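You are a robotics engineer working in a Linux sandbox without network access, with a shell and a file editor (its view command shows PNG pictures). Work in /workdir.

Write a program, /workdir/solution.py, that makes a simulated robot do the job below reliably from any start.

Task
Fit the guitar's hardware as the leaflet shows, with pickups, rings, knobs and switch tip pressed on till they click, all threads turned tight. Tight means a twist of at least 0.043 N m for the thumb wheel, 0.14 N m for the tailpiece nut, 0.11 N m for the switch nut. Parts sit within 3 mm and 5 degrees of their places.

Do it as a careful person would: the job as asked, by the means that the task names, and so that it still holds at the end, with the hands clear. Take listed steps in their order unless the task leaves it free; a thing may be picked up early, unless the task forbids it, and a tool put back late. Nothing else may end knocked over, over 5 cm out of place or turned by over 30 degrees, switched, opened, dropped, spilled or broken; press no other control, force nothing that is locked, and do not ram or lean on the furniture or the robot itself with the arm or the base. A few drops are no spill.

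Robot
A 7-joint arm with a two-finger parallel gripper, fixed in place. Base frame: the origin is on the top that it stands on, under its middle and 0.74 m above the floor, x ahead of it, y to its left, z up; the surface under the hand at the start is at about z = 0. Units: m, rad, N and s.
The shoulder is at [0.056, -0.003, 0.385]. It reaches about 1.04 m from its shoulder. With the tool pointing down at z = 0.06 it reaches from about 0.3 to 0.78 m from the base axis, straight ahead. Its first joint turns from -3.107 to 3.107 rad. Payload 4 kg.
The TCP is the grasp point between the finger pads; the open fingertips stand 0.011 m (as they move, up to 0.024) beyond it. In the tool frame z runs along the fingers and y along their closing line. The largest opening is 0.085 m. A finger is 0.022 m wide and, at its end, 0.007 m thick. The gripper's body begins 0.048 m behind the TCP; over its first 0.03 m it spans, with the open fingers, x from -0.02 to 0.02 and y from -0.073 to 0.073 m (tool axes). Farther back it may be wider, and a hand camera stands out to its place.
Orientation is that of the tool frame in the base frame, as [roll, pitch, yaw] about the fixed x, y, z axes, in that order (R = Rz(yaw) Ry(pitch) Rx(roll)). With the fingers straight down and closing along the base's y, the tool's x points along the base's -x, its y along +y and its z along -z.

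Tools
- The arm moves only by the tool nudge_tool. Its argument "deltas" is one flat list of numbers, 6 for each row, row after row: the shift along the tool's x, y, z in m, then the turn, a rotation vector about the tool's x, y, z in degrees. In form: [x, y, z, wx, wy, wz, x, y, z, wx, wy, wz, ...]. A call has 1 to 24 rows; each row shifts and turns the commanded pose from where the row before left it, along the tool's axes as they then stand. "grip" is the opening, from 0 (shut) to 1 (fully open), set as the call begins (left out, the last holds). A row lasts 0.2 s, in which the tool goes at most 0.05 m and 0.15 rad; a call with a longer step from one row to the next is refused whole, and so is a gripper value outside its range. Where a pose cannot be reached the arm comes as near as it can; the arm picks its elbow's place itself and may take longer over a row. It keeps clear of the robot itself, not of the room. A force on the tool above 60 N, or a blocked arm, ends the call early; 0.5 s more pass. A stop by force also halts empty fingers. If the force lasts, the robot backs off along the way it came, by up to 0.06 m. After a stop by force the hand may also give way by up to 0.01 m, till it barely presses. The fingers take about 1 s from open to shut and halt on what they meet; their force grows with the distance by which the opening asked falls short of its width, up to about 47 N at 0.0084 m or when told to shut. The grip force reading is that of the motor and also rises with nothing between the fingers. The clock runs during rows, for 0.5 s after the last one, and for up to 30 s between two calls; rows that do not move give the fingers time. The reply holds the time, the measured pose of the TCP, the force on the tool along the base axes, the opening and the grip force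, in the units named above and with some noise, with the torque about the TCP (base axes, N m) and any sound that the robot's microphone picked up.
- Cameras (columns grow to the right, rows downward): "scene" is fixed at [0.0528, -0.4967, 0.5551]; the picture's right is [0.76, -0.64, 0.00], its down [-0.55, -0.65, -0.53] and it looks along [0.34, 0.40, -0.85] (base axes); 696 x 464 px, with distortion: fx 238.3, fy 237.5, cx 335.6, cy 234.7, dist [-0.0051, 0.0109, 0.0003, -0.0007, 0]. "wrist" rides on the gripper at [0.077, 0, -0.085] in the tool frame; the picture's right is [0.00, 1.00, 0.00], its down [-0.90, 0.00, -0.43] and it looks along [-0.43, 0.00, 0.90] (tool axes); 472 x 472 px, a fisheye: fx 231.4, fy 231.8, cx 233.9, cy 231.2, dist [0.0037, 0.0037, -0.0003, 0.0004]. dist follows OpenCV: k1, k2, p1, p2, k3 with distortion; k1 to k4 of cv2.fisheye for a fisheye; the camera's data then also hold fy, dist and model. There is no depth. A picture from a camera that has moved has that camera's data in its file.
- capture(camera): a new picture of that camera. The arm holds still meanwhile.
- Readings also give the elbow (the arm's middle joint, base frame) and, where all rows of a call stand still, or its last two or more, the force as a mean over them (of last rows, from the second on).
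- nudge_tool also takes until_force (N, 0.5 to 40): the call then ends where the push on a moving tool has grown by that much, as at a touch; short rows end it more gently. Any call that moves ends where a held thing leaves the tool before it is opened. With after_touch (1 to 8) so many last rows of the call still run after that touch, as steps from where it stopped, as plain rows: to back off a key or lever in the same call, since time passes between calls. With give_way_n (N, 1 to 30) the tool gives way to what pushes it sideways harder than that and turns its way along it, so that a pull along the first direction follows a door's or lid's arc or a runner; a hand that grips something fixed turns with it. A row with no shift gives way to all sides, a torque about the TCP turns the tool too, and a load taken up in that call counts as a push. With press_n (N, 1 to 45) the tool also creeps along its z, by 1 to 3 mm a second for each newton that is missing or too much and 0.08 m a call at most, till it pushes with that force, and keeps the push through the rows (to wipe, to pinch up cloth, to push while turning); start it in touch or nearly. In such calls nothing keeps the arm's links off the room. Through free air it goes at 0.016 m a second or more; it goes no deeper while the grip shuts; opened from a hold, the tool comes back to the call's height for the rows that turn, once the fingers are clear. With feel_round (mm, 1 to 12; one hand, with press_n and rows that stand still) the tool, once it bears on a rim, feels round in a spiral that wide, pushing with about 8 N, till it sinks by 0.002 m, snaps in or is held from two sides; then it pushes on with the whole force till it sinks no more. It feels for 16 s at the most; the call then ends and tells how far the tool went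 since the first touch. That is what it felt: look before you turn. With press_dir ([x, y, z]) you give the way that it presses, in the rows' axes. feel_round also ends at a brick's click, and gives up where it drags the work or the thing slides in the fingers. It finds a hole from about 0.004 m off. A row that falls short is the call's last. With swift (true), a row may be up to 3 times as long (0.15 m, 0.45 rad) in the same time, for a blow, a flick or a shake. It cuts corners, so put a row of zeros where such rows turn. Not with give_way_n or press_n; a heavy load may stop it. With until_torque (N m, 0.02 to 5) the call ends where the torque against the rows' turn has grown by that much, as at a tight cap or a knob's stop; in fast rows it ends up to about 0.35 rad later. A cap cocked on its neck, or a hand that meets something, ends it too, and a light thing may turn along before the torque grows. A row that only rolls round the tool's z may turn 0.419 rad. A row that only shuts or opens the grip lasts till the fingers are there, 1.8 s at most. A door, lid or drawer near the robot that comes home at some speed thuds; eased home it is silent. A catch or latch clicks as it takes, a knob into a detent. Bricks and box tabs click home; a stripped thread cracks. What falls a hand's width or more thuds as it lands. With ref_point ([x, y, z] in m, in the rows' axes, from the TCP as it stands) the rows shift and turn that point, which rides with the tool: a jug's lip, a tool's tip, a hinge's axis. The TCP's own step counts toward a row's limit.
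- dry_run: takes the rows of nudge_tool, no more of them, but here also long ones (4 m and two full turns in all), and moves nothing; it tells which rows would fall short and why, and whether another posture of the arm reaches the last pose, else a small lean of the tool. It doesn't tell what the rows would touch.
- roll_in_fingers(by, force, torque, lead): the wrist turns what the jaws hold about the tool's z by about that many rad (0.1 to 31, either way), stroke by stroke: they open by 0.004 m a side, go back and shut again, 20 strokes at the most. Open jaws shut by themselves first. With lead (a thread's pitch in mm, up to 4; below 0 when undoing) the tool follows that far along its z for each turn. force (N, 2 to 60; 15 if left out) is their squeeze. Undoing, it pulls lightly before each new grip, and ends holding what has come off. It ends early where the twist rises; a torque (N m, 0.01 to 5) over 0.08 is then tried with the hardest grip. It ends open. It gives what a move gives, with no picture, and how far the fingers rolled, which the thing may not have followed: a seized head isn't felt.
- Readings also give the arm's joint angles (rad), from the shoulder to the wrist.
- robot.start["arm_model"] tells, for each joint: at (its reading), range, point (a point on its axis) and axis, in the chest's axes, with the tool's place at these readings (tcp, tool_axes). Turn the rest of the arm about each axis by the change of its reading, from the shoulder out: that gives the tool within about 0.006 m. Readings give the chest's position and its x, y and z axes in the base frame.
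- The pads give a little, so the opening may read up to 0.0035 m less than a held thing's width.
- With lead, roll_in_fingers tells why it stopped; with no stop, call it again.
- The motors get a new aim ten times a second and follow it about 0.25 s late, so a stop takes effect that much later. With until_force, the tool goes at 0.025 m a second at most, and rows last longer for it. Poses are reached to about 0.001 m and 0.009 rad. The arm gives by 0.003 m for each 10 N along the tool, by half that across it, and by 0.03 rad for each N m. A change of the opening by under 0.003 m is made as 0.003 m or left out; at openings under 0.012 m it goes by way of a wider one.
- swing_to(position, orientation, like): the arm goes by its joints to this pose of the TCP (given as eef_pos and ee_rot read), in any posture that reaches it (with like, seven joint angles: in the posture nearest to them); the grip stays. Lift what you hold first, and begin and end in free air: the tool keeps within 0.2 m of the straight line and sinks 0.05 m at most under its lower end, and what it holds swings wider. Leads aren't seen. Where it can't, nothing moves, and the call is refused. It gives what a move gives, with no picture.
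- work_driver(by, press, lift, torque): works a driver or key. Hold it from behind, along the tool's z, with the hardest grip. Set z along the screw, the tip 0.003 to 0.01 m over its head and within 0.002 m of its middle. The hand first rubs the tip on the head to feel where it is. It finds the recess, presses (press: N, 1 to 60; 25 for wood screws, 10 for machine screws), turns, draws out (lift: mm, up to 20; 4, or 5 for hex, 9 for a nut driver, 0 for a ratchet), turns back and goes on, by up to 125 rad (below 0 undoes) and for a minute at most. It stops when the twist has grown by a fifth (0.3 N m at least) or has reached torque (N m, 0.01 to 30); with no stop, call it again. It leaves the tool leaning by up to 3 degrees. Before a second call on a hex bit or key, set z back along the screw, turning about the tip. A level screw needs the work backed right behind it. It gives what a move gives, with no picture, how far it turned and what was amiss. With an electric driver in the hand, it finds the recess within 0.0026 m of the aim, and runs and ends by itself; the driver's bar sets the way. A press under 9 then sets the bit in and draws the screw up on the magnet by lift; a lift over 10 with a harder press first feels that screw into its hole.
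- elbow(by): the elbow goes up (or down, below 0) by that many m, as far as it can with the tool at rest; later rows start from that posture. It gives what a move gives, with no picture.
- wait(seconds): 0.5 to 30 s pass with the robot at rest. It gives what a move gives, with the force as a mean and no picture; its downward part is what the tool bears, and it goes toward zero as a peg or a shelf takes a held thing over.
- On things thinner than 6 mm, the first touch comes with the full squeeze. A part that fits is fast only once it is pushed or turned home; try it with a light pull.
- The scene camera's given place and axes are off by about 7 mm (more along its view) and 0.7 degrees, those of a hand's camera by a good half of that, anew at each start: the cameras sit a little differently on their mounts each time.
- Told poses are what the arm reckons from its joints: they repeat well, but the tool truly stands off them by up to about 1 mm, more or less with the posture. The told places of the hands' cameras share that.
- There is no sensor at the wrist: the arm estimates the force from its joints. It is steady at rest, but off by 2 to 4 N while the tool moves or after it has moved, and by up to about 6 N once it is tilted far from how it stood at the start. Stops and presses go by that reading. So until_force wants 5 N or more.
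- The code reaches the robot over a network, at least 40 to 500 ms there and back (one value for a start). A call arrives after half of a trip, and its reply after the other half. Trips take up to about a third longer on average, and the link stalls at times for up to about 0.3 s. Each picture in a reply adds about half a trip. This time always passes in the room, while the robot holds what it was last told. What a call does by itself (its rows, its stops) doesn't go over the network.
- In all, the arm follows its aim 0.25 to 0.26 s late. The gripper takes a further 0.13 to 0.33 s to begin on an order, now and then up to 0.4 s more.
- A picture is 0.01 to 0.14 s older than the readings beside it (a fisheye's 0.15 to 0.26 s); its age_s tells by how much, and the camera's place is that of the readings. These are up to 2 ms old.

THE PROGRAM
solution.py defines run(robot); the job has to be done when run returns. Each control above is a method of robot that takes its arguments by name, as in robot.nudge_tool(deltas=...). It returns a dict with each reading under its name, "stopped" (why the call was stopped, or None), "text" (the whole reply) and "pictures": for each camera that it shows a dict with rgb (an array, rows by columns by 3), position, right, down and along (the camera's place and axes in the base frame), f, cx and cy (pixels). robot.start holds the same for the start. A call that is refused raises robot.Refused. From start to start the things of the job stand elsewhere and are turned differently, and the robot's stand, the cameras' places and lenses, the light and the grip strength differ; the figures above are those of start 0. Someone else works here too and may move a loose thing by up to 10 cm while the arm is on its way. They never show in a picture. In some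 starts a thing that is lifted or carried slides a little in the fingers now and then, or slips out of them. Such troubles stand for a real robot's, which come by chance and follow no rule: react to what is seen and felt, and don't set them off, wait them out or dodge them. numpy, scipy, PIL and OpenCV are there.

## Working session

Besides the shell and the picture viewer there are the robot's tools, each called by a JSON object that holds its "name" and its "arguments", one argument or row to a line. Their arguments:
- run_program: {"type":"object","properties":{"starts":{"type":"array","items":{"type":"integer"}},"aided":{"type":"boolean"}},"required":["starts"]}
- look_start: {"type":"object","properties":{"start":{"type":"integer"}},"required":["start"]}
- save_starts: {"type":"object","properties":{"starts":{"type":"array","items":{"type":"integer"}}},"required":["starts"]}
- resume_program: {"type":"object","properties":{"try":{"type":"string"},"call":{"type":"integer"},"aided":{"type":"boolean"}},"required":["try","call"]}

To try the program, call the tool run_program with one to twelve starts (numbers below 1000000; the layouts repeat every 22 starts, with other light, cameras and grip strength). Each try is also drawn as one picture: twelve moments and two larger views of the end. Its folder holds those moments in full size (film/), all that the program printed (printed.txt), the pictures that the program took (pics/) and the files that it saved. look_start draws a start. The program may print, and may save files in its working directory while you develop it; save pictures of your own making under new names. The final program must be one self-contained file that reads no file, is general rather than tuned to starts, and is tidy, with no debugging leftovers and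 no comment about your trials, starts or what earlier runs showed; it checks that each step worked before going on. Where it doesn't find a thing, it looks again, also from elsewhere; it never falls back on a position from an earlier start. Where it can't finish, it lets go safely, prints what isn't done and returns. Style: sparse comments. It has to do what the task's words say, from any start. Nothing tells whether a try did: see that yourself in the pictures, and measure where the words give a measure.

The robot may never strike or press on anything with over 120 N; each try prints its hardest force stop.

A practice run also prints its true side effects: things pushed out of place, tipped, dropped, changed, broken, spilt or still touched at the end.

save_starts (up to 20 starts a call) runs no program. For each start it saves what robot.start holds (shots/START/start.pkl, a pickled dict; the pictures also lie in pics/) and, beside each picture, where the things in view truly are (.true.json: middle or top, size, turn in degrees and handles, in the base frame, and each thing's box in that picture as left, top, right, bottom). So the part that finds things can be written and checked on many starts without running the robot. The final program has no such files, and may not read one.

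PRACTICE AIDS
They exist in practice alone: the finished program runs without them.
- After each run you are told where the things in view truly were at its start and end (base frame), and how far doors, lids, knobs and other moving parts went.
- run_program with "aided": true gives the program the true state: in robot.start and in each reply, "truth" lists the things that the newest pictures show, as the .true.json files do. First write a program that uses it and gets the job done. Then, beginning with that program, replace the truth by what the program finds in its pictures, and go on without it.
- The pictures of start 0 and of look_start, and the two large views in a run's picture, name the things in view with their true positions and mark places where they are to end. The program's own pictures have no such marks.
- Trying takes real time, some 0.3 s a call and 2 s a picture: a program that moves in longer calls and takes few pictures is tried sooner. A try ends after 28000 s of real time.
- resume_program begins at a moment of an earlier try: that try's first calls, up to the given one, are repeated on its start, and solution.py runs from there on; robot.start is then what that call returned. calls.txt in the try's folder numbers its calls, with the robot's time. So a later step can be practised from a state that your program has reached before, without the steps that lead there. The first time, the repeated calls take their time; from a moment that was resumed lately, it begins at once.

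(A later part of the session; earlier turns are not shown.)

```bash
cd /workdir; cat src/e_parts.py src/f_room.py
```

```text
PAD = 11.0  # half of a finger's width
WIDEST = 75.0  # the most that the fingers take between them


@dataclass(frozen=True)
class Kind:
    """A kind of part. Catch, rest and home are heights of its underside over the guitar's top."""

    name: str
    size: tuple
    hold: float  # the fingertips' height over its underside
    catch: float  # where it stops if it misses its seat
    rest: float
    home: float
    straddle: float = 0.0  # the opening at which the fingertips meet its top
    thread: float = 0.0  # rad from rest to home
    twist: float = 0.0  # N m, with a margin
    squeeze: float = 9.0
    two_faced: bool = False  # looks the same upside down

    @property
    def round(self):
        return self.size[0] == self.size[1]

    @property
    def engaged(self):
        return max(self.rest, self.catch - 3)

    @property
    def lies(self):
        return self.home == self.rest

    @property
    def clicks(self):
        return not self.lies and not self.thread


WHEEL = Kind("thumb wheel", (19, 19, 6), -2.3, 22, 6.8, 3.8, straddle=10, thread=25, twist=0.1, two_faced=True)
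TAILPIECE = Kind("tailpiece", (18, 102, 12), 3, 19.5, -0.2, -0.2, two_faced=True)
CAP = Kind("tailpiece nut", (20, 20, 13), 1.5, 19.5, 17.3, 12.3, thread=37.5, twist=0.2)
BRIDGE = Kind("bridge", (14, 88, 12), 2, 22, 9.8, 9.8)
SILVER_PICKUP = Kind("silver pickup", (38, 70, 26), 16, 0, -12.2, -13.8)
BLACK_PICKUP = replace(SILVER_PICKUP, name="black pickup")
RING = Kind("pickup ring", (47, 90, 8), 4, 12, 0.8, -0.2, straddle=75, squeeze=3.5, two_faced=True)
PLATE = Kind("switch plate", (36, 36, 4), -1, 12, -0.2, -0.2, straddle=17, two_faced=True)
SWITCH_NUT = Kind("switch nut", (21, 21, 8), 1.5, 27.5, 13.8, 3.8, straddle=15, thread=37.5, twist=0.17,
                  two_faced=True)
TIP = Kind("switch tip", (12, 12, 19), 4, 27.5, 19, 18)
GOLD_KNOB = Kind("gold knob", (25, 25, 16), 3, 12.5, 2.8, 1.8)
BLACK_KNOB = replace(GOLD_KNOB, name="black knob")
RAIL = Kind("parts rail", (45, 200, 8), 0, 0, 0, 0)

# The leaflet's steps, with their places in the guitar's frame.
Job = namedtuple("Job", "kind x y")
JOBS = [Job(WHEEL, 37, 150), Job(WHEEL, -37, 150), Job(TAILPIECE, 0, 202),
        Job(CAP, 41, 202), Job(CAP, -41, 202), Job(BRIDGE, 0, 150),
        Job(SILVER_PICKUP, 0, 0), Job(BLACK_PICKUP, 0, 96), Job(RING, 0, 0), Job(RING, 0, 96),
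        Job(PLATE, 80, -48), Job(SWITCH_NUT, 80, -48), Job(TIP, 80, -48),
        Job(GOLD_KNOB, -88, 82), Job(GOLD_KNOB, -107.5, 138),
        Job(BLACK_KNOB, -114, 196), Job(BLACK_KNOB, -92, 252)]


def prism(place, yaw, size, top, corner=0.0, bottom=-50.0, run=0.0):
    """An upright solid with rounded corners; its -x face recedes by run for each mm of height."""
    return place[0], place[1], yaw, size[0] / 2, size[1] / 2, corner, bottom, top, run


def cylinder(place, diameter, top):
    return prism(place, 0, (diameter, diameter), top, diameter / 2)


@dataclass(eq=False)
class Part:
    """The axes run across it, along it, and to the side that is up when it is fitted."""

    kind: Kind
    centre: np.ndarray
    axes: np.ndarray
    score: float = 1.0
    tumbled: bool = False  # it may lie any way up

    @property
    def tilt(self):
        return math.acos(np.clip(self.axes[2, 2], -1, 1))

    @property
    def upright(self):
        return self.tilt < 0.1

    @property
    def flat(self):
        return abs(self.axes[2, 2]) > 0.995

    @property
    def on_side(self):
        return abs(self.axes[2, 2]) < 0.1

    @property
    def two_faced(self):
        """Whether its top cannot be told from its underside, as it lies."""
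        return self.kind.two_faced or (self.kind is CAP and self.on_side)

    @property
    def regrips(self):
        """How many quarter turns in the fingers bring it upright; a long bar on its side goes by way of its end."""
        return 1 - self.axes[2, 2] + abs(self.axes[2, 0]) * (self.kind.size[1] > WIDEST)

    def extent(self, direction):
        """Half of its size along a direction."""
        shares = np.abs(direction @ self.axes) * self.kind.size / 2
        return math.hypot(*shares[:2]) + shares[2] if self.kind.round else shares.sum()

    @property
    def bottom(self):
        return self.centre[2] - self.extent(UP)

    def corners(self):
        return self.centre + vec(*product((-0.5, 0, 0.5), repeat=3)) * self.kind.size @ self.axes.T

    def solid(self):
        yaw = bearing(self.axes[:, 2 if self.kind.round else int(abs(self.axes[2, 1]) < 0.9)])
        size = 2 * self.extent(heading(yaw)), 2 * self.extent(heading(yaw + PI / 2))
        corner = min(size) / 2 if self.kind.round and self.flat else 0
        return prism(self.centre, yaw, size, self.centre[2] + self.extent(UP), corner)

    def settled(self, support):
        """How it would come to rest on a level support."""
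        down, size = -self.axes[2], vec(*self.kind.size)
        faces = np.diag(np.where(down < 0, -1.0, 1.0))
        if self.kind.round:
            faces[:2] = heading(bearing(down)), np.zeros(3)
        normal, foot = self.axes @ faces[np.argmax(faces @ down / size)], self.axes @ (size / 2 @ faces)
        turn = rotation(heading(bearing(normal) + PI / 2) * math.acos(np.clip(-normal[2], -1, 1)))
        part = replace(self, axes=turn @ self.axes)
        part.centre = at_height(self.centre + foot - turn @ foot, support + part.extent(UP))
        return part


def seated(job, guitar, height, yaw=PI / 2):
    """The job's part on the guitar with its underside at this height."""
    centre = guitar.place(job.x, job.y, TOP + height + job.kind.size[2] / 2)
    return Part(job.kind, centre, spin(guitar.pose[2] + yaw))


class Grasp(namedtuple("Grasp", "offset turn width")):
    """A part's centre and axes in the tool's frame, and the width between the fingers."""

    @classmethod
    def of(cls, part, tcp, axes, width):
        return cls(axes.T @ (part.centre - tcp), axes.T @ part.axes, width)

    def pose(self, part):
        axes = part.axes @ self.turn.T
        return part.centre - axes @ self.offset, axes


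def grip_pose(point, axes, width, low):
    """The tool's pose that grips a width at a point with the fingers' lowest corner at height low."""
    lean, drop = attitude(axes)[1], min(point[2] - low, 10)
    inset = min(PAD, max(drop, 1) / (2 * abs(math.sin(lean)) + 1e-9))
    depth = (drop - inset * abs(math.sin(lean))) / math.cos(lean)
    return point - axes @ vec(math.copysign(PAD - inset, lean), 0, overhang(width) - depth), axes


def handles(part, odd):
    """How the fingers may close on a part: cost, directions, point, width, and the part as they turn it."""
    kind, (across, along, up) = part.kind, part.axes.T
    if kind.round and part.flat:
        yield 0, [heading(yaw) for yaw in np.arange(24) * PI / 12], part.centre, kind.size[0], part
        return
    lines = [(0, heading(bearing(up) + PI / 2) if kind.round else across, kind.size[0], 0, 0)]
    if odd and not kind.round:
        lines += [(0, along, kind.size[1], 0, 0), (0, up, kind.size[2], 0, 0)]
        lines += [(cost, across, kind.size[0], sign * offset, sign * skew) for sign in (1, -1)
                  for cost, offset, skew in ((2, 22, 0), (3, kind.size[1] / 2 - 5, 0), (3, 0, 0.4))]
    for (cost, axis, width, offset, skew), sign in product(lines, (1, -1)):
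        if abs(axis[2]) < 0.72 and width < WIDEST:
            turn = spin(skew) @ rotation(heading(bearing(axis) + PI / 2) * math.asin(axis[2]))
            turned = replace(part, axes=turn @ part.axes)
            yield cost, [sign * turn @ axis], part.centre + offset * along, width, turned
CAMERA = vec(77, 0, -85)
STAND_UP = (193, 420, 265)  # the leaflet and the plan, each on its sloping stand


def block(x, y, z, step, margin):
    """Rows of (x, y, z, margin) on the faces of a box."""
    lines = [np.linspace(*ends, math.ceil(abs(ends[1] - ends[0]) / step) + 1) for ends in (x, y, z)]
    points = np.stack(np.meshgrid(*lines), -1).reshape(-1, 3)
    points = points[(points[..., None] == vec(x, y, z)).any((1, 2))]
    return np.c_[points, np.full(len(points), margin)]


@lru_cache(None)
def hand_shape(opening):
    """The gripper, its camera and the wrist as points with margins, in the tool's frame."""
    y, tip = opening / 2, overhang(opening)
    half = np.vstack([block((-PAD, PAD), (y, y + 7), (tip - 10, tip), 3.7, 0),
                      block((-PAD, PAD), (y, y + 11.5), (tip - 22, tip - 16), 5.5, 0),
                      block((-PAD, PAD), (y, y + 15), (tip - 38, tip - 28), 7.5, 0.5),
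                      block((-13, 13), (y + 3, y + 31), (tip - 58, tip - 46), 9, 2),
                      block((-18, 18), (y + 1, y + 12), (-60, tip - 40), 9, 2),
                      block((-18, 18), (12, max(60, y + 28)), (-87, -58), 12, 3),
                      block((-28, 28), (0, 40), (-140, -65), 14, 4),
                      block((42, 100), (0, 20), (-120, -72), 14, 4),
                      block((-62, -40), (0, 20), (-145, -95), 20, 5),
                      block((45, 80), (0, 42), (-195, -160), 20, 6)])
    wrist = [(0, 0, z, 49) for z in range(-345, -150, 30)]
    return np.vstack([half, half * [1, -1, 1, 1], wrist])


def gaps(points, solids):
    """The level distance from each point to each solid's side, below zero within it."""
    x, y, yaw, half_x, half_y, corner, _, _, run = solids.T
    dx, dy = points[:, :1] - x, points[:, 1:2] - y
    along, across = dx * np.cos(yaw) + dy * np.sin(yaw), dy * np.cos(yaw) - dx * np.sin(yaw)
    along = np.maximum(along, run * points[:, 2:3] - along) - half_x + corner
    across = np.abs(across) - half_y + corner
    return (np.hypot(np.maximum(along, 0), np.maximum(across, 0))
            + np.minimum(np.maximum(along, across), 0) - corner)


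def hand_points(tcp, axes, opening, load=None):
    """The hand's points at a pose, each lowered by its margin, and their margins."""
    shape = hand_shape(round(opening))
    shape = shape if load is None else np.vstack([shape, load])
    return tcp + shape[:, :3] @ axes.T - (shape[:, 3:] + 0.4) * UP, shape[:, 3]


def clearance(solids, tcp, axes, opening, load=None):
    """The least level gap, up to 15 mm, between the hand and whatever stands as high as it."""
    points, margins = hand_points(tcp, axes, opening, load)
    if points[:, 2].min() < 0:
        return -1.0
    solids = solids[solids[:, 7] > points[:, 2].min()]
    solids = solids[gaps(at_height(tcp, 0)[None], solids)[0] < 140 + 350 * math.hypot(*axes[:2, 2])]
    level = points[:, 2:] < solids[:, 7]
    low = level.any(1)
    return np.where(level[low], gaps(points[low], solids) - margins[low, None], 15).min(initial=15)


def way_out(part, solids):
    """The lift and then the shift, or None, that bring a part out from under anything."""
    corners = part.corners()
    roofs = solids[(solids[:, 6] > part.centre[2]) & (gaps(corners, solids).min(0) < 3)]
    lift = min(32, roofs[:, 6].min(initial=999) - corners[:, 2].max() - 5)
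    solids = solids[solids[:, 7] > part.bottom + lift - 2]
    for distance in (0, 12, 24, 40):
        shifts = [distance * heading(side) for side in np.arange(12) * PI / 6]
        room, shift = max(((gaps(corners + shift, solids).min(), shift) for shift in shifts), key=first)
        if room > 3:
            return lift, shift
    return lift, None


def set_downs(kind, grasp):
    """The costs, leans and heights of its centre at which to let a held part go, those that right it first."""
    options = []
    for lean in np.arange(-1.05, 0.86, 0.05):
        part = Part(kind, np.zeros(3), pointing(0, lean) @ grasp.turn)
        rest, height = part.settled(0), part.extent(UP)
        fall = max(0, 0.1 - height - hand_points(*grasp.pose(part), grasp.width)[0][:, 2].min())
        cost = 12 * rest.regrips + 10 * angle_between(part.axes, rest.axes) + abs(lean) + fall ** 2 / 10
        options.append((cost, lean, height + fall))
    return sorted(options)


def hidden(solids, eye, points):
    """Which points a solid hides from the eye."""
    blocked = np.zeros(len(points), bool)
    if len(points):
        middle = points.mean(0)
        way = middle + np.linspace(0, 1, 8)[:, None] * (eye - middle)
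        solids = solids[gaps(way, solids).min(0) < np.linalg.norm(points - middle, axis=1).max() + 25]
    for z in np.geomspace(12, eye[2], 24):
        cut = solids[(solids[:, 6] <= z) & (z <= solids[:, 7])]
        if len(cut):
            share = (z - points[:, 2:]) / (eye[2] - points[:, 2:])
            blocked |= (share[:, 0] > 0) & (gaps(points + share * (eye - points), cut) < 0).any(1)
    return blocked


class Room:
    """What stands on the table, as far as it is known. The table's frame is where the guitar lay at first."""

    def __init__(self, shoulder):
        self.guitar, self.frame, self.rail, self.stand_ups, self.walls = None, None, None, [], []
        self.loose, self.doubts, self.fitted = [], [], []
        self.mount = [prism((15, 45), 0, (215, 350), 101, bottom=70), cylinder((0, 0), 230, 70),
                      cylinder(shoulder, 110, 450), cylinder((-58, 172), 70, 1500)]

    def place(self, x, y, z=0.0):
        return placed(self.frame, vec(x, y, z))

    def on_guitar(self, x, y, size, top, corner=0.0, bottom=-50.0):
        return prism(self.guitar.place(x, y), self.guitar.pose[2], size, top, corner, bottom)

    def neck(self):
        shaft = [self.on_guitar(0, -85.5 - 109 * i, (55 - 2.7 * i, 109), 55.5, bottom=32) for i in range(4)]
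        return shaft + [self.on_guitar(0, -533, (124, 140), 59, bottom=24)]

    def body(self):
        """The body as blocks round its cavities."""
        blocks = [(-2, 210, (298, 188), 75), (78, -40, (100, 122), 25), (0, 48, (150, 56), 0),
                  (0, -46, (150, 52), 0), (-75, 60, (78, 266), 20), (75, 60, (78, 266), 20),
                  (-90, 150, (96, 140), 35), (86, 150, (96, 140), 35)]
        return ([self.on_guitar(x, y, size, TOP, corner) for x, y, size, corner in blocks]
                + [self.on_guitar(0, 60, (220, 260), TOP + SILVER_PICKUP.home, 25)])

    def screens(self):
        """The large solids, which may hide a part."""
        return np.array(self.mount + self.stand_ups + self.neck() + self.body())

    def wanted(self):
        return [job.kind for job in JOBS if job not in self.fitted]

    def fitted_parts(self):
        return [seated(job, self.guitar, job.kind.home) for job in self.fitted]

    def shelves(self):
        """The solids that a part may lie on."""
        solids = [prism(self.place(0, 110), self.frame[2], (335, 455), 3)] + self.body() + self.neck()
        if self.rail is not None:
            solids += [self.rail.solid()]
            solids += [cylinder(self.rail.centre + y * self.rail.axes[:, 1], 13, 16) for y in (-75, -25, 25, 75)]
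        return solids + [part.solid() for part in self.fitted_parts()]

    def supports(self, place):
        """The heights at which a part at this place may lie, from low to high."""
        solids = np.array(self.shelves())
        depths = -gaps(at_height(place, 0)[None], solids)[0]
        floor = solids[(depths > 12) & (solids[:, 6] < 0), 7].max(initial=0)
        return sorted({floor, *solids[(depths > -4) & (solids[:, 7] > floor), 7]})

    def solids(self, without=None):
        solids = self.mount + self.walls + self.stand_ups
        if self.guitar is not None:
            solids += self.shelves() + [part.solid() for part in self.loose if part is not without]
            solids += [cylinder(self.guitar.place(job.x, job.y), 6, TOP + job.kind.catch)
                       for job in JOBS if job.kind.round and job.kind is not PLATE]
        return np.array(solids)

    def turned(self, turn):
        """The room as it would be with the guitar turned by this much from how it lay at first."""
        room = copy(self)
        room.guitar = copy(self.guitar)
        pivot, yaw = self.guitar.place(0, PIVOT), self.frame[2] + turn
        room.guitar.pose = vec(*(pivot - PIVOT * heading(yaw + PI / 2))[:2], yaw)
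        return room

    def is_lookalike(self, part):
        """Whether what seems a part is rather a picture on the leaflet, a tuner or a piece of the guitar."""
        place, guitar = at_height(part.centre, 0)[None], np.array(self.neck() + self.body())
        level = (guitar[:, 6] + 2 < part.centre[2]) & (part.centre[2] < guitar[:, 7] - 2)
        decoys = self.stand_ups + self.neck()[-1:] * (part.kind in (CAP, SWITCH_NUT))
        return gaps(place, np.array(decoys)).min() < 3 or (gaps(place, guitar[level]) < -8).any()

    def leeway(self):
        """The gaps between the guitar and each of the other things on the table."""
        things = [part for part in self.loose if part.score > 0.4 and part.bottom < 30] + [self.rail]
        others = np.array(self.mount[1:] + self.stand_ups + [thing.solid() for thing in things if thing])
        rim = [(x, y, 0) for x, y in OUTLINE] + list(product((-28, 28), range(-460, -80, 15), [29]))
        rim = placed(self.guitar.pose, vec(*rim, *product((-62, 0, 62), range(-600, -460, 15), [22])))
        return np.where(rim[:, 2:] < others[:, 7], gaps(rim, others), 99).min(0)
```

```bash
cd /workdir; cat src/g_vision.py
```

```text
# How the parts look: hue, lightness range, (inset, height) of their rims, and the marks
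# (x, y, width, length) on their tops and undersides.
Look = namedtuple("Look", "hue light rims marks bores", defaults=((), ()))
GREY, CHROME, CREAM = (0.005, 0.01), (-0.005, 0.0), (0.02, 0.05)
GOLD, ORANGE, WOOD = (0.1, 0.22), (0.22, 0.09), (0.11, 0.08)
POLES = [(x, y, 5, 5) for x in (-9, 9) for y in np.arange(-2.5, 3) * 10.25]
SADDLES, SADDLES_HUE = [(0, 0, 5.5, 59)], (0.06, 0.13)
SIMILAR = WHEEL, CAP, SWITCH_NUT, GOLD_KNOB, BLACK_KNOB


def holes(diameter, *places):
    return [(0, y, diameter, diameter) for y in places or (0,)]


LOOKS = {
    WHEEL: Look(GOLD, (30, 255), [(0.5, 0), (0.5, 6.3)], holes(5.3), holes(5.3)),
    TAILPIECE: Look(GREY, (10, 90), [(0, 0), (0, 12)], holes(7.3, -41, 41), holes(7.3, -41, 41)),
    CAP: Look(CHROME, (50, 255), [(0.2, 0), (0.2, 10), (3, 13)], (), holes(6.5)),
    BRIDGE: Look(GREY, (50, 255), [(0.3, 0), (0, 9.3)], holes(6.6, -37, 37) + SADDLES, holes(6.6, -37, 37)),
    SILVER_PICKUP: Look(GREY, (55, 255), [(0.5, 0), (0.5, 26)], POLES),
    BLACK_PICKUP: Look(GREY, (5, 70), [(0.5, 0), (0.5, 26)], POLES),
    RING: Look(CREAM, (50, 255), [(0, 0), (0, 8)], [(0, 0, 39, 71)], [(0, 0, 39, 71)]),
    PLATE: Look(CREAM, (60, 255), [(0, 0), (0, 4)], holes(12.5), holes(12.5)),
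    SWITCH_NUT: Look(GREY, (40, 255), [(0.3, 0), (0.3, 8)], holes(12.4), holes(12.4)),
    TIP: Look(ORANGE, (30, 200), [(0, 0), (0, 13), (2.3, 19)], (), holes(4.5)),
    GOLD_KNOB: Look(GOLD, (30, 255), [(0.5, 0), (1.2, 15.6)], (), holes(6.5)),
    BLACK_KNOB: Look(GREY, (5, 70), [(0.5, 0), (1.2, 15.6)], (), holes(6.5)),
    RAIL: Look(WOOD, (40, 200), [(0, 0), (0, 8)]),
}


def polygon(width, length, z, count=24):
    if width != length:
        return np.c_[rectangle(width, length), np.full(4, z)]
    return vec(*(at_height(heading(2 * PI * i / count) * width / 2, z) for i in range(count)))


@lru_cache(None)
def wire_model(kind):
    """Points on a part's edges, each with its tangent and the normals of the two faces that meet there.

    A tangent's length is its weight, and a part's long edges weigh no more than its short ones."""
    (width, length, height), look, rows = kind.size, LOOKS[kind], []

    def add(starts, ends, ones, others):
        for start, end, one, other in zip(*np.broadcast_arrays(starts, ends, ones, others)):
            count = math.ceil(np.linalg.norm(end - start) / 4.8)
            tangent = (end - start) / count * [1, width / length, 1]
            rows.extend((start + (end - start) * (i + 0.5) / count, tangent, one, other) for i in range(count))

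    rims = [polygon(width - 2 * inset, length - 2 * inset, z - height / 2) for inset, z in look.rims]
    faces = [np.cross(np.roll(low, -1, 0) - low, high - low) for low, high in zip(rims, rims[1:])]
    faces = [-UP] + [face / np.linalg.norm(face, axis=1, keepdims=True) for face in faces] + [UP]
    for rim, below, above in zip(rims, faces, faces[1:]):
        add(rim, np.roll(rim, -1, 0), below, above)
    for low, high, face in zip(rims, rims[1:], faces[1:]):
        add(low, high, face, np.roll(face, 1, 0))
    for marks, rim, normal in ((look.marks, rims[-1], UP), (look.bores, rims[0], -UP)):
        for x, y, *size in marks:
            mark = polygon(*size, rim[0, 2], 12) + [x, y, 0]
            add(mark, np.roll(mark, -1, 0), normal, normal)
    return np.array(rows).transpose(1, 0, 2)


def visible_edges(part, view, solids):
    """The edge points that a view shows, the edges' directions in it, and their weights."""
    points, tangents, ones, others = wire_model(part.kind) @ part.axes.T
    sight = view.place - part.centre - points
    sight /= np.linalg.norm(sight, axis=1, keepdims=True)
    one, other, bend = (ones * sight).sum(1), (others * sight).sum(1), (ones * others).sum(1)
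    inner = (np.minimum(one, other) > 0.15) * np.where(bend > 0.999, 1, 0.5 * (bend < 0.93))
    weights = np.where(one * other < 0, 1, inner)
    points, tangents, weights = points[weights > 0], tangents[weights > 0], weights[weights > 0]
    pixels = view.pixels(points + part.centre)
    run = (view.pixels(points + part.centre + tangents) - pixels) @ [1, 1j]
    shown = view.shows(pixels) & ~hidden(solids, view.place, points + part.centre)
    weights = weights * np.abs(run) / (weights * np.abs(run)).sum()
    return points[shown], -np.exp(-2j * np.angle(run[shown])), weights[shown]


def blanked(view, parts, solids):
    """The view without the edges of these parts."""
    view, mask = copy(view), np.ones((*view.rgb.shape[:2], 1), np.float32)
    for part in parts:
        radius = round(1 + 2 * view.focal[0] / np.linalg.norm(view.place - part.centre))
        for pixel in view.pixels(part.centre + visible_edges(part, view, solids)[0]):
            cv2.circle(mask, pixel.round().astype(int).tolist(), radius, 0, -1)
    view.edges = [field * mask for field in view.edges]
    return view


def align(part, views, solids, spread, rounds=9):
    """Moves a part's model onto the edges in the views. Returns it with how well it fits as its score."""
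    random, part, spread = np.random.default_rng(0), replace(part), vec(*spread)
    for step in range(rounds):
        if step % 3 == 0:
            models = [(view, *visible_edges(part, view, solids), part.axes) for view in views]
        tries = random.normal(size=(90, 6)) * spread * (np.arange(90) > 0)[:, None]
        scores, total = np.zeros(len(tries)), 0.25
        for view, points, directions, weights, axes in models:
            if len(points):
                points = points @ axes @ part.axes.T
                moved = part.centre + points + tries[:, None, :3] + np.cross(tries[:, None, 3:], points)
                field = view.sample(view.pixels(moved), view.edges[step >= rounds // 3]) @ [1, 1j]
                scores += (field * directions).real @ weights
                total += weights.sum()
        best = tries[np.argsort(-scores)[:9]]
        mean = np.linspace(0.2, 0.0222, 9) @ best
        part.centre, part.axes = part.centre + mean[:3], rotation(mean[3:]) @ part.axes
        spread, part.score = 0.4 * spread + 0.6 * best.std(0), scores.max() / total
    return part


def hue_of(rgb):
    return -np.diff(rgb, axis=-1) / (rgb.sum(-1, keepdims=True) + 15)


def part_colours(part, views, solids):
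    """The part's median colour in each view, taken just inside its edges."""
    points, tangents, ones, others = wire_model(part.kind)
    outer = (ones * others).sum(1) < 0.9
    steps = 2 * tangents / np.linalg.norm(tangents, axis=1, keepdims=True)
    points = np.vstack([(points + np.cross(normals, steps))[outer] for normals in (-ones, others)])
    points = points @ part.axes.T + part.centre
    normals, colours = np.vstack([ones[outer], others[outer]]) @ part.axes.T, []
    for view in views:
        sight, pixels = view.place - points, view.pixels(points)
        seen = ((normals * sight).sum(1) > 0.3 * np.linalg.norm(sight, axis=1)) & view.shows(pixels)
        seen &= ~hidden(solids, view.place, points)
        if seen.sum() > 4:
            colours.append(np.median(view.sample(pixels[None, seen])[0], 0))
    return np.array(colours).reshape(-1, 3)


def colour_match(part, views, solids):
    """From 0 to 1, how well the colours suit the kind. Glare in a view or two does not count."""
    look, colours = LOOKS[part.kind], part_colours(part, views, solids)
    if not len(colours):
        return 0.0
    hue_gap = np.quantile(np.linalg.norm(hue_of(colours) - look.hue, axis=1), 0.3)
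    light = np.quantile(colours.mean(1), 0.35)
    light_gap = math.log(np.clip(light, *look.light) / (light + 1e-3))
    match = math.exp(-(hue_gap / (0.06 + 0.25 * math.hypot(*look.hue))) ** 2 - (light_gap / 0.5) ** 2)
    return match * (saddle_match(part, views) if part.kind is BRIDGE else 1)


def saddle_match(part, views):
    """Over 1 if gold is seen where the bridge shows its saddles, and under 1 if not."""
    saddles = part.centre + vec(*((0, y, 5) for _, y, _, _ in POLES[:6])) @ part.axes.T
    gold = []
    for view in views:
        sight, pixels = view.place - part.centre, view.pixels(saddles)
        if part.axes[:, 2] @ sight > -0.1 * np.linalg.norm(sight):
            gold += list((hue_of(view.sample(pixels[None])[0]).sum(1) > 0.12)[view.shows(pixels)])
    return 0.7 + 0.6 * np.mean(gold) if gold else 1.0


def plainness(part, views, solids):
    """Under 1 if the views show edges within the blank end of a nut or a knob."""
    look, (width, _, height), clutter = LOOKS[part.kind], part.kind.size, 0.0
    for view in views:
        sight = (view.place - part.centre) @ part.axes
        if abs(sight[2]) > 0.6 * np.linalg.norm(sight):
            marks, (inset, z) = (look.marks, look.rims[-1]) if sight[2] > 0 else (look.bores, look.rims[0])
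            band = width / 2 - inset + sum(mark[2] / 2 for mark in marks)
            points = part.centre + polygon(band, band, z - height / 2, 12) @ part.axes.T
            edges = np.linalg.norm(view.sample(view.pixels(points)[None], view.edges[1])[0], axis=1)
            clutter += max(0, np.mean(edges * ~hidden(solids, view.place, points)) - 0.2) / len(views)
    return 1 - 1.2 * clutter


def read_poles(part, views):
    """The pickup as its upper face shows it. Poles are brighter than a black cover and darker than a silver one."""
    axes, contrasts = part.axes if part.tilt < PI / 2 else part.axes @ FLIP, [0.0]
    poles = vec(*((x, y, 13) for x, y, _, _ in POLES))
    for view in views:
        on, off = (view.pixels(part.centre + points @ axes.T) for points in (poles, poles * [0.45, 1, 1]))
        light = view.sample(np.stack([on, off])).sum(2) + 9
        contrasts += list(np.log(light[0] / light[1])[view.shows(on)])
    contrast = np.mean(contrasts)
    if part.tumbled and abs(contrast) < 0.09:
        return replace(part, axes=axes @ FLIP)
    return replace(part, axes=axes, kind=BLACK_PICKUP if contrast > 0 else SILVER_PICKUP)


def resting(kind, tumbled):
    """The ways that a part can lie on a level, as axes."""
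    step = min(7 / kind.size[1], 0.35)
    faces = [0.0, PI] if tumbled and not kind.two_faced else [0.0]
    ways = list(product([0.0] if kind.round else np.arange(0, PI, step), faces))
    if kind is TIP or (tumbled and kind.size[2] > kind.size[0] / 4):
        ways += [(yaw, PI / 2) for yaw in np.arange(0, 2 * PI, step)]
    return [spin(yaw) @ rotation([0, roll, 0]) for yaw, roll in ways]


def leaning(axes):
    return [rotation(tilt * heading(side)) @ axes for tilt in (0.25, 0.52) for side in np.arange(12) * PI / 6]


def rolls(bridge):
    """The bridge on each long side, aslant on its saddles and cocked on its posts, with its length where it is."""
    along = bridge.axes[:, 1]
    across = np.cross(along, UP if abs(along[2]) < 0.9 else bridge.axes[:, 2])
    across /= np.linalg.norm(across)
    for roll in (0, PI / 2, -PI / 2, PI, 2.5, -2.5) + (0.65, -0.65) * int(bridge.centre[2] > TOP + 18):
        axes = np.c_[across, along, np.cross(across, along)] @ rotation([0, roll, 0])
        yield replace(bridge, axes=axes, centre=bridge.centre + (0.5 if roll % PI else -0.5) * UP)


def sweep(kind, turns, feet, views, solids):
    """A part for each of these turns, on the one of these points where it fits best."""
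    parts, middle = [], feet.mean(0)
    for axes in turns:
        part, scores, total = Part(kind, middle, axes), np.zeros(len(feet)), 0.25
        rise = part.extent(UP) * UP
        part.centre = middle + rise
        for view in views:
            points, directions, weights = visible_edges(part, view, solids)
            if len(points):
                offsets = view.pixels(part.centre + points) - view.pixels(part.centre)
                field = view.sample(view.pixels(feet + rise)[:, None] + offsets, view.edges[0])
                scores += field.reshape(len(feet), -1) @ np.float32((weights * directions.conj()).view(float))
                total += weights.sum()
        parts.append(Part(kind, feet[scores.argmax()] + rise, axes, scores.max() / total))
    return best_first(parts)


def recognise(guess, views, room):
    """The part of the guess's kind that best explains the views near it."""
    kind, solids, supports = guess.kind, room.screens(), room.supports(guess.centre)
    may_lean = guess.tumbled or (kind in (WHEEL, PLATE, SWITCH_NUT) and RAIL.size[2] in supports)
    starts = []
    if may_lean or kind is TIP:
        turns, heights = resting(kind, guess.tumbled), supports
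        if guess.tumbled:
            turns += leaning(guess.axes)
            heights = np.arange(guess.centre[2] + 3, max(-2, guess.centre[2] - 16 - max(kind.size) / 4), -3)
        elif may_lean:
            turns += leaning(np.eye(3))
            heights = supports + [z + 3 for z in supports]
        feet = np.vstack([grid(guess.centre, 7.5, 1.5, z).reshape(-1, 3) for z in heights])
        swept = sweep(kind, turns, feet, views, solids)
        starts = swept[:5] + [part for part in swept[5:] if kind in SIMILAR and part.on_side][:3]
    level = [guess.settled(z) for z in supports]
    level += [part.settled(min(supports, key=lambda z: abs(z - part.bottom))) for part in starts]
    fits = [align(part, views, solids, (2.5, 2.5, 0, 0, 0, 0 if kind.round and part.flat else 3 / max(kind.size)))
            for part in level]
    for start in starts if may_lean else ():
        part = align(start, views, solids, (1, 1, 1, *[2.5 / max(kind.size)] * 3))
        part.score *= 0.92
        fits.append(part.settled(part.bottom) if part.flat else part)
    for part in fits if guess.tumbled and kind in SIMILAR else ():
        part.score *= plainness(part, views, solids)
    part = max(fits, key=lambda part: part.score * (1 if part.tilt < 1 or kind is TIP else 0.92))
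    if kind is BRIDGE and guess.tumbled:
        part = max((align(rolled, views, solids, (1.5, 1.5, 1.2, 0, 0, 0.01)) for rolled in rolls(part)),
                   key=lambda part: part.score * saddle_match(part, views))
    # A part that toppled off its edge lies on the face toward which it fell.
    fall = at_height(part.centre - guess.centre, 0) @ guess.axes[:, 2] * (abs(guess.axes[2, 2]) < 0.3)
    if part.two_faced and part.axes[:, 2] @ (guess.axes[:, 2] - fall / 10 * UP) < 0:
        part.axes = part.axes @ FLIP
    part.tumbled = guess.tumbled
    if kind in (SILVER_PICKUP, BLACK_PICKUP) and abs(part.axes[2, 2]) > 0.6:
        part = read_poles(part, views)
    return replace(part, score=part.score * colour_match(part, views, solids))


def nearest_views(views, point, solids, count=5):
    views = [view for view in views if view.shows(view.pixels(point))]
    return sorted(views, key=lambda view: np.linalg.norm(view.place - point) ** 2 / view.place[2]
                  + 400 * hidden(solids, view.place, point[None])[0])[:count]


def layer(views, solids, points):
    """The edges and hues that the views agree on at a level grid of points."""
    edges, hues, count = 0, 0, 0.3
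    for view in views:
        rgb, shown = view.plan(points)
        coarse = points[2::5, 2::5].reshape(-1, 3)
        near = np.linalg.norm(coarse - view.place, axis=1) < 1.65 * view.place[2]
        near[near] = ~hidden(solids, view.place, coarse[near])
        near = cv2.resize(np.float32(near).reshape(points[2::5, 2::5].shape[:2]), shown.shape[::-1])
        weight = cv2.erode(near * shown, np.ones((3, 3)))[..., None]
        edges, hues, count = edges + weight * edge_field(rgb), hues + weight * hue_of(rgb), count + weight
    return edges / count, hues / count


def rim_scores(kind, yaw, edges, step):
    """How well the edges of a part's top match at each place of a layer."""
    points, tangents, _, others = wire_model(kind) @ spin(yaw).T
    half = math.ceil(math.hypot(*kind.size[:2]) / 2 / step) + 2
    kernel, top = np.zeros((2 * half + 1,) * 2, complex), others[:, 2] > 0.99
    run = tangents[top] @ [1, 1j, 0]
    for share in (-0.33, 0, 0.33):
        columns, rows = np.round((points[top] + share * tangents[top])[:, :2] / step + half).astype(int).T
        np.add.at(kernel, (rows, columns), -run ** 2 / np.abs(run) / np.abs(run).sum() / 3)
    return sum(cv2.filter2D(edges[..., i], -1, part, borderType=cv2.BORDER_CONSTANT)
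               for i, part in enumerate((kernel.real, kernel.imag)))


def guesses(kind, layers):
    """The likeliest places and yaws of a kind; a layer is (points, yaw, step, edges, hues)."""
    found = []
    for points, turn, step, edges, hues in layers:
        yaws = [0.0] if kind.round else np.arange(0, PI, 7 / kind.size[1])
        best, best_yaw = np.full(edges.shape[:2], -1.0), np.zeros(edges.shape[:2])
        for yaw in yaws:
            scores = rim_scores(kind, yaw, edges, step)
            best_yaw[scores > best] = yaw
            best = np.maximum(best, scores)
        if kind.round or kind is BRIDGE:
            hue, radius = (SADDLES_HUE, 1.5) if kind is BRIDGE else (LOOKS[kind].hue, kind.size[0] / 2 - 3)
            band = cv2.circle(np.zeros((25, 25)), (12, 12), round(radius / step), 1)
            gap = np.linalg.norm(cv2.filter2D(hues, -1, band / band.sum()) - hue, axis=2)
            best = (best + 0.2 * (kind is TIP)) * np.exp(-(gap / (0.06 + 0.4 * math.hypot(*hue))) ** 2)
        peaks = (best == cv2.dilate(best, np.ones((9, 9)))) & (best > 0.1)
        found += [Part(kind, place, spin(turn + yaw), score)
                  for place, yaw, score in zip(points[peaks], best_yaw[peaks], best[peaks])]
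    return distinct(best_first(found)[:60])


def clash(one, other):
    """Whether two parts claim the same place."""
    if one.kind is not other.kind and any(part.tumbled and not part.flat for part in (one, other)):
        return np.linalg.norm(one.centre - other.centre) < 10
    return any(gaps(a.centre[None], np.array([b.solid()]))[0, 0] < max(min(a.kind.size[:2]) / 2 - 12, -2.5)
               for a, b in ((one, other), (other, one)))


def distinct(parts, known=()):
    """The parts that clash with none before them and with no known one."""
    kept = list(known)
    for part in parts:
        if not any(clash(part, other) for other in kept):
            kept.append(part)
    return kept[len(known):]


def best_first(parts):
    return sorted(parts, key=lambda part: -part.score)


def find_parts(views, room, kinds, box):
    """The parts of each kind that may stand on the table, within a box of the table's frame."""
    solids, step, pose, heights = room.screens(), 1.6, room.frame, vec(7, 14, 23)
    x, y = np.meshgrid(*(np.arange(*ends, step) for ends in box))
    grids = [placed(pose, np.dstack([x, y, np.full_like(x, z)])) for z in heights]
    layers = [(points, pose[2], step, *layer(views, solids, points)) for points in grids]
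    for kind in kinds:
        own = [layers[np.argmin(np.abs(heights - kind.size[2]))]]
        found = [guess for guess in guesses(kind, layers if kind.round else own) if room.supports(guess.centre)[0] < 20]
        yield from (recognise(guess, nearest_views(views, guess.centre, solids), room)
                    for guess in found[:10 if kind.round else 6])


def find_stray(views, room, kind, box, tumbled):
    """Where a part may have got to within a box of the table's frame, on the table or on anything else."""
    solids, found = room.screens(), []
    known = [part for part in room.loose if part.score > 0.4] + room.fitted_parts()
    views = [blanked(view, known, solids) for view in views]
    for x, y in product(*(np.arange(low + 20, high, 40) for low, high in box)):
        middle = room.place(x, y)
        levels = {z for corner in rectangle(30, 30) for z in room.supports(room.place(*(corner + (x, y))))}
        for z in {8 * (z // 8): z for z in sorted(levels, reverse=True)}.values():
            near = nearest_views(views, at_height(middle, z + 8), solids, 4)
            feet = placed(room.frame, grid((x, y), 20, 2.0, z).reshape(-1, 3))
            for part in distinct(sweep(kind, resting(kind, tumbled), feet, near, solids[:0])[:8])[:2]:
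                found.append(replace(part, score=part.score * colour_match(part, near, solids)))
    found = distinct(best_first(found)[:40], [doubt for doubt in room.doubts if doubt.kind is kind])
    return [recognise(replace(guess, tumbled=tumbled), nearest_views(views, guess.centre, solids), room)
            for guess in found[:8]]


def measure(guess, views, room):
    """What close views show near a guess: a part of its kind or of a similar one, or None."""
    views = [blanked(view, room.fitted_parts(), room.screens()) for view in views]
    kinds = [kind for kind in SIMILAR if kind in room.wanted()] if guess.kind in SIMILAR else [guess.kind]
    part = max((recognise(replace(guess, kind=kind), views, room) for kind in kinds),
               key=lambda part: part.score * (1.1 if part.kind is guess.kind else 1))
    shadowy = part.kind is BLACK_KNOB and not part.flat
    return part if part.score > (0.36 if shadowy else 0.27) else None


def find_stand_ups(views, pose):
    """The solids of the leaflet and the plan, by their white feet beyond the guitar's mat."""
    depth, length, height = STAND_UP
    x, y = np.meshgrid(np.arange(170, 330, 1.5), np.arange(-680, 680, 5.0))
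    steps = []
    for view in views:
        rgb, shown = view.plan(placed(pose, np.dstack([x, y, 0 * x])))
        light = np.log(rgb.mean(2) + 10)
        steps.append(np.ma.array(cv2.Sobel(light, -1, 1, 0, ksize=1), mask=~shown))
    steps, feet = np.clip(np.ma.median(np.ma.stack(steps), 0).filled(0), 0, 0.2), []
    for slope in np.arange(-0.2, 0.2, 0.005):
        line = np.zeros((length // 5, 61), np.float32)
        columns = 30 + slope * np.linspace(-0.5, 0.5, len(line)) * length / 1.5
        line[np.arange(len(line)), columns.round().astype(int)] = 1
        match = cv2.filter2D(steps, -1, line / len(line), borderType=cv2.BORDER_CONSTANT)
        feet += zip(match.max(1), x[0, match.argmax(1)], y[:, 0], np.full(len(y), -slope))
    solids, taken = [], []
    for score, foot_x, foot_y, yaw in sorted(feet, reverse=True):
        if score > 0.08 and all(abs(foot_y - other) > 0.9 * length for other in taken):
            taken.append(foot_y)
            middle = placed(pose, vec(foot_x, foot_y, 0) + depth / 2 * heading(yaw))
            solids.append(prism(middle, pose[2] + yaw, (depth, length + 20), height, run=depth / height))
    return solids[:2]
```

```bash
cd /workdir; cat src/h_pilot.py src/i_scout.py
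```

```text
CARRY = 125.0


def both_ways(*values):
    return [0.0] + [sign * value for value in values for sign in (1, -1)]


class Pilot(Arm):
    """Chooses poses and ways that keep the hand clear of the room."""

    def __init__(self, robot):
        super().__init__(robot)
        self.room, self.load, self.shunned = Room(self.chain.shoulder), None, []

    def inward(self, point):
        return bearing(self.chain.shoulder - point)

    def effort(self, tcp, axes):
        """How awkward a pose is, with the way up from it."""
        _, azimuth, _, roll, lean = self.chain.polar(tcp, axes)
        near, far = sorted(self.chain.span(at_height(tcp, z), axes) for z in (tcp[2], max(tcp[2], CARRY)))
        if near < 252 or far > 705 or abs(roll) > 2.85 or azimuth > 2:
            return math.inf
        failures = sum(apart(tcp, place) < 15 and angle_between(axes, turn) < 0.2 for place, turn in self.shunned)
        cramped = max(0, 262 - near, far - 690) / 20 + 5 * max(0, azimuth - 1.35)
        return 5 * abs(lean) + 0.15 * roll ** 2 + cramped + 1.5 * failures

    def easiest(self, poses, opening, solids, least=1.5):
        """The cost of the easiest pose that is in reach and clear, and that pose or None."""
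        best = math.inf, None
        for effort, pose in sorted(((self.effort(*pose), pose) for pose in poses), key=first):
            if effort >= best[0]:
                break
            room = clearance(solids, *pose, opening)
            cost = effort + (max(0, 10 - room) / 5) ** 2
            if room >= least and cost < best[0] and all(
                    self.chain.posture(at_height(pose[0], z), pose[1]) is not None
                    for z in {pose[0][2], max(pose[0][2], CARRY)}):
                best = cost, pose
        return best

    def route(self, tcp, axes, opening):
        """Poses with their postures that lead from over the hand to over a goal."""
        solids = self.room.solids()
        for detour, height, split in product((False, True), (CARRY, 160, 230, 310), (1, 3)):
            ends = [(at_height(place, max(place[2], height)), turn) for place, turn in (self.aim, (tcp, axes))]
            stops, poses = [self.chain.polar(*end) for end in ends], ends[:1]
            if detour:
                stops[1:1] = [vec(330, *stop[1:4], 0) for stop in stops]
            for start, end in zip(stops, stops[1:]):
                legs = split * (1 + int(np.abs(end - start)[[1, 3]].max() / 1.7))
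                poses += [self.chain.from_polar(*state) for state in np.linspace(start, end, legs + 1)[1:]]
            poses[-1] = ends[1]
            postures = [self.chain.posture(*pose) for pose in poses]
            if poses[0][0][2] < self.aim[0][2] + 10 or postures[0] is None:
                postures[0] = self.joints
            if any(posture is None for posture in postures):
                continue
            way = [joints for a, b in zip(postures, postures[1:]) for joints in np.linspace(a, b, 4 + 20 // split)]
            if all(clearance(solids, *self.chain.forward(joints)[:2], opening, self.load) > 5 for joints in way[1:]):
                return poses, postures
        raise Refusal("there is no clear way")

    def travel(self, tcp, axes, opening=None):
        """Goes up, sets the opening, goes across and gently down. A pose that it does not get to is shunned."""
        opening = self.opening if opening is None else opening
        self.shunned.append((tcp, axes))
        poses, postures = self.route(tcp, axes, opening)
        if poses[0][0][2] > self.aim[0][2] + 2:
            self.move(poses[0][0], step=20)
        if abs(opening - self.opening) > 1.5:
            self.grip(opening)
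        for pose, posture in zip(poses[1:], postures[1:]):
            self.swing(*pose, posture)
        if tcp[2] < self.aim[0][2] - 1 and not self.move(tcp, step=10, until_force=12):
            raise Trouble("something is in the hand's way")
        self.shunned.pop()

    def look_from(self, eye, target, yaws=None):
        """A view of the target with the camera at the eye, or None if there is none to be had."""
        poses = []
        for yaw, lean in product(yaws or self.inward(eye) + vec(*both_ways(0.5, 1, 1.5, 2, 2.5)),
                                 both_ways(0.12, 0.25, 0.4, 0.55)):
            axes = pointing(yaw, lean)
            x, y, z = axes.T @ (target - eye)
            if -0.25 < math.atan2(-x, z) < 0.33 and abs(y) < 0.9 * z:
                poses.append((eye - axes @ CAMERA, axes))
        _, pose = self.easiest([pose for pose in poses if pose[0][2] > 58], 85, self.room.solids(), 9)
        if pose is None:
            return None
        try:
            self.travel(*pose, 85)
        except Refusal:
            return None
        return self.look()

    def look_round(self, target, count, distances, slopes):
        """Views of the target from several sides."""
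        solids, views = self.room.screens(), []
        eyes = [(i + j, target + distance * (math.sin(slope) * heading(side) + math.cos(slope) * UP))
                for (i, distance), (j, slope) in product(enumerate(distances), enumerate(slopes))
                for side in self.inward(target) + PI / 2 + np.arange(12) * PI / 6]
        eyes = [(rank + 100 * hidden(solids, eye, target[None])[0], eye) for rank, eye in eyes]

        def cost(option):
            rank, eye = option
            turns = [bearing(eye - target) - bearing(view.place - target) for view in views]
            return rank + 4 * sum(max(0, math.cos(turn) + 0.5) for turn in turns)

        while eyes and len(views) < count:
            eyes.sort(key=cost)
            views += filter(None, [self.look_from(eyes.pop(0)[1], target)])
        return views
# The part of the table round the guitar that is searched, in the table's frame.
AREA = (-400, 300), (-600, 560)


class Scout(Pilot):
    """Finds the guitar and the parts."""

    astray = None  # a part that is not where it was thought to be
    fallen = ()  # the kinds of which one may lie anywhere and any way up

    def find_guitar(self):
        views = []
        for azimuths in ((-0.7, 0, 0.7), (1.2, 0.35, -0.35, -1.2)):
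            for azimuth in azimuths:
                self.travel(at_height(self.chain.shoulder + 250 * heading(azimuth), 380), pointing(azimuth + PI), 85)
                views.append(self.look())
            gains = white_balance(views)
            self.gains = self.gains * gains
            for view in views:
                view.rgb *= gains
            pose = spot_guitar(views)
            if pose is not None:
                return pose, views
        raise Trouble("the guitar was not found")

    def calibrate(self):
        """Finds the guitar, and from its cavities how the camera sits on the hand."""
        pose, views = self.find_guitar()
        room = self.room
        guitar = room.guitar = Guitar(pose)
        room.frame = pose
        room.walls = [prism(room.place(0, AREA[1][0] - 530), pose[2], (3000, 1000), 2000)]
        room.stand_ups = [prism(room.place(172 + 500, 0), pose[2], (1000, 3000), 2000, run=STAND_UP[0] / STAND_UP[2])]
        close = []
        for turn, x, y in ((PI, 80, 48), (PI / 2, 40, 25), (0.5, -15, 60), (-PI / 2, 40, 95)):
            for z in (300, 205):
                close += filter(None, [self.look_from(guitar.place(x, y, z), guitar.place(x, y),
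                                                      [pose[2] + turn + extra for extra in both_ways(0.3, 0.6)])])
        if len(close) < 4 or guitar.fit(close, self.mount, (16, 8, 4, 2)) < 0.5:
            raise Trouble("the guitar's cavities were not seen well")
        for view in views:
            view.remount(self.mount)
        guitar.trace_edge(close + views)
        room.frame = guitar.pose

    def register(self):
        """Measures the guitar's pose anew."""
        guitar = self.room.guitar
        for least in (0.65, 0.5):
            views = list(filter(None, (self.look_from(guitar.place(x, y, 290), guitar.place(x, y))
                                       for x, y in ((50, 10), (0, 110), (50, 210)))))
            if guitar.fit(views, reaches=(25, 12, 5, 2)) > least:
                return
            guitar.pose = self.find_guitar()[0]
        raise Trouble("the guitar's edges were not seen well")

    def overview(self):
        guitar = self.room.guitar
        return list(filter(None, [self.look_from(guitar.place(45, 90, 300), guitar.place(45, 90))]))

    def check_guitar(self, job):
        """Makes sure where the job's place is. Returns whether it was thought to be there."""
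        guitar = self.room.guitar
        pose, place = guitar.pose, guitar.place(job.x, job.y)
        if guitar.fit(self.overview(), reaches=(5, 2)) > 0.5 and apart(guitar.place(job.x, job.y), place) < 1.3:
            guitar.pose = pose
        else:
            self.register()
        return apart(guitar.place(job.x, job.y), place) < 2.5

    def sees(self, job, close=False):
        """Whether the job's part is seen on its place."""
        seat = seated(job, self.room.guitar, job.kind.home)
        views = self.look_round(seat.centre, 2, (215, 270), (0.33, 0.55)) if close else self.overview()
        return align(seat, views, self.room.screens(), (0.7, 0.7, 0, 0, 0, 0.005), 6).score > (0.27 if close else 0.31)

    def survey(self, shift=0.0, missing=None):
        """Looks over the whole area, and under the neck, and notes what lies there."""
        room, place, rows = self.room, self.room.place, np.arange(-520 + shift, 520, 165)
        shots = [((x - shift / 2, y, 310), (x, y, 0))
                 for x, way in ((125, -1), (-85, 1), (-280, -1)) for y in rows[::way]]
        shots += [((x, y + shift / 2, 170), (0, y, 0))
                  for x, y in ((-150, -400), (-150, -200), (130, -200), (130, -400))]
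        views = list(filter(None, (self.look_from(place(*eye), place(*target)) for eye, target in shots)))
        if not views:
            raise Trouble("the table could not be looked over")
        stand_ups = find_stand_ups(views, room.frame)
        if len(stand_ups) == 2:
            room.stand_ups = stand_ups
        if room.rail is None:
            rails = best_first(find_parts(views, room, [RAIL], AREA))
            room.rail = next((rail for rail in rails if rail.score > 0.25), None)
        kinds = dict.fromkeys(BLACK_PICKUP if kind is SILVER_PICKUP else kind for kind in room.wanted())
        room.doubts = []
        self.note(replace(part, tumbled=part.kind is missing) for part in find_parts(views, room, kinds, AREA))
        if missing:
            self.note(replace(part, tumbled=True) for part in find_stray(views, room, missing, AREA, True))

    def search(self):
        """Looks round the place where a part went astray."""
        room, lost = self.room, self.astray
        if lost.tumbled:
            self.fallen += (lost.kind,)
        target = at_height(lost.centre, room.supports(lost.centre)[-1] + 15)
        views = self.look_round(target, 4, (270, 330, 400), (0.3, 0.5, 0.15))
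        box = [(middle - 140, middle + 140) for middle in unplaced(room.frame, target)[:2]]
        found = find_stray(views, room, lost.kind, box, lost.tumbled)
        if lost.bottom < 1 and lost not in room.doubts:
            found.append(recognise(lost, views, room))
        self.note(replace(part, tumbled=lost.tumbled or apart(part.centre, target) < 15) for part in found)
        self.astray = None

    def note(self, found):
        """Keeps the parts that are sure, and as many likely ones as are still wanted."""
        room = self.room
        found = [part for part in found if part.score > 0.17 and not room.is_lookalike(part)
                 and not any(part.kind is doubt.kind and clash(part, doubt) for doubt in room.doubts)]
        wanted, parts, room.loose = room.wanted(), best_first(found + room.loose), []
        for part in parts:
            if part.kind in wanted and distinct([part], room.loose):
                wanted.remove(part.kind)
                room.loose.append(part)
        sure = [part for part in parts if part.kind in room.wanted() and part.score > 0.4 and part.bottom < 30]
        room.loose += distinct(sure, room.loose)

    def inspect(self, guess):
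        """Measures a part from close by. Returns it, or None if it is not there."""
        room = self.room
        views = self.look_round(guess.centre, 3 + guess.tumbled, (175, 215, 270), (0.33, 0.55, 0.8))
        part = measure(guess, views, room)
        room.loose.remove(guess)
        if part and part.kind is guess.kind and not room.is_lookalike(part):
            part.score = 1.0
            room.loose = distinct([part] + room.loose)
            return part
        room.doubts.append(guess)
        self.note(filter(None, [part]))
        self.astray = guess
        return None
```

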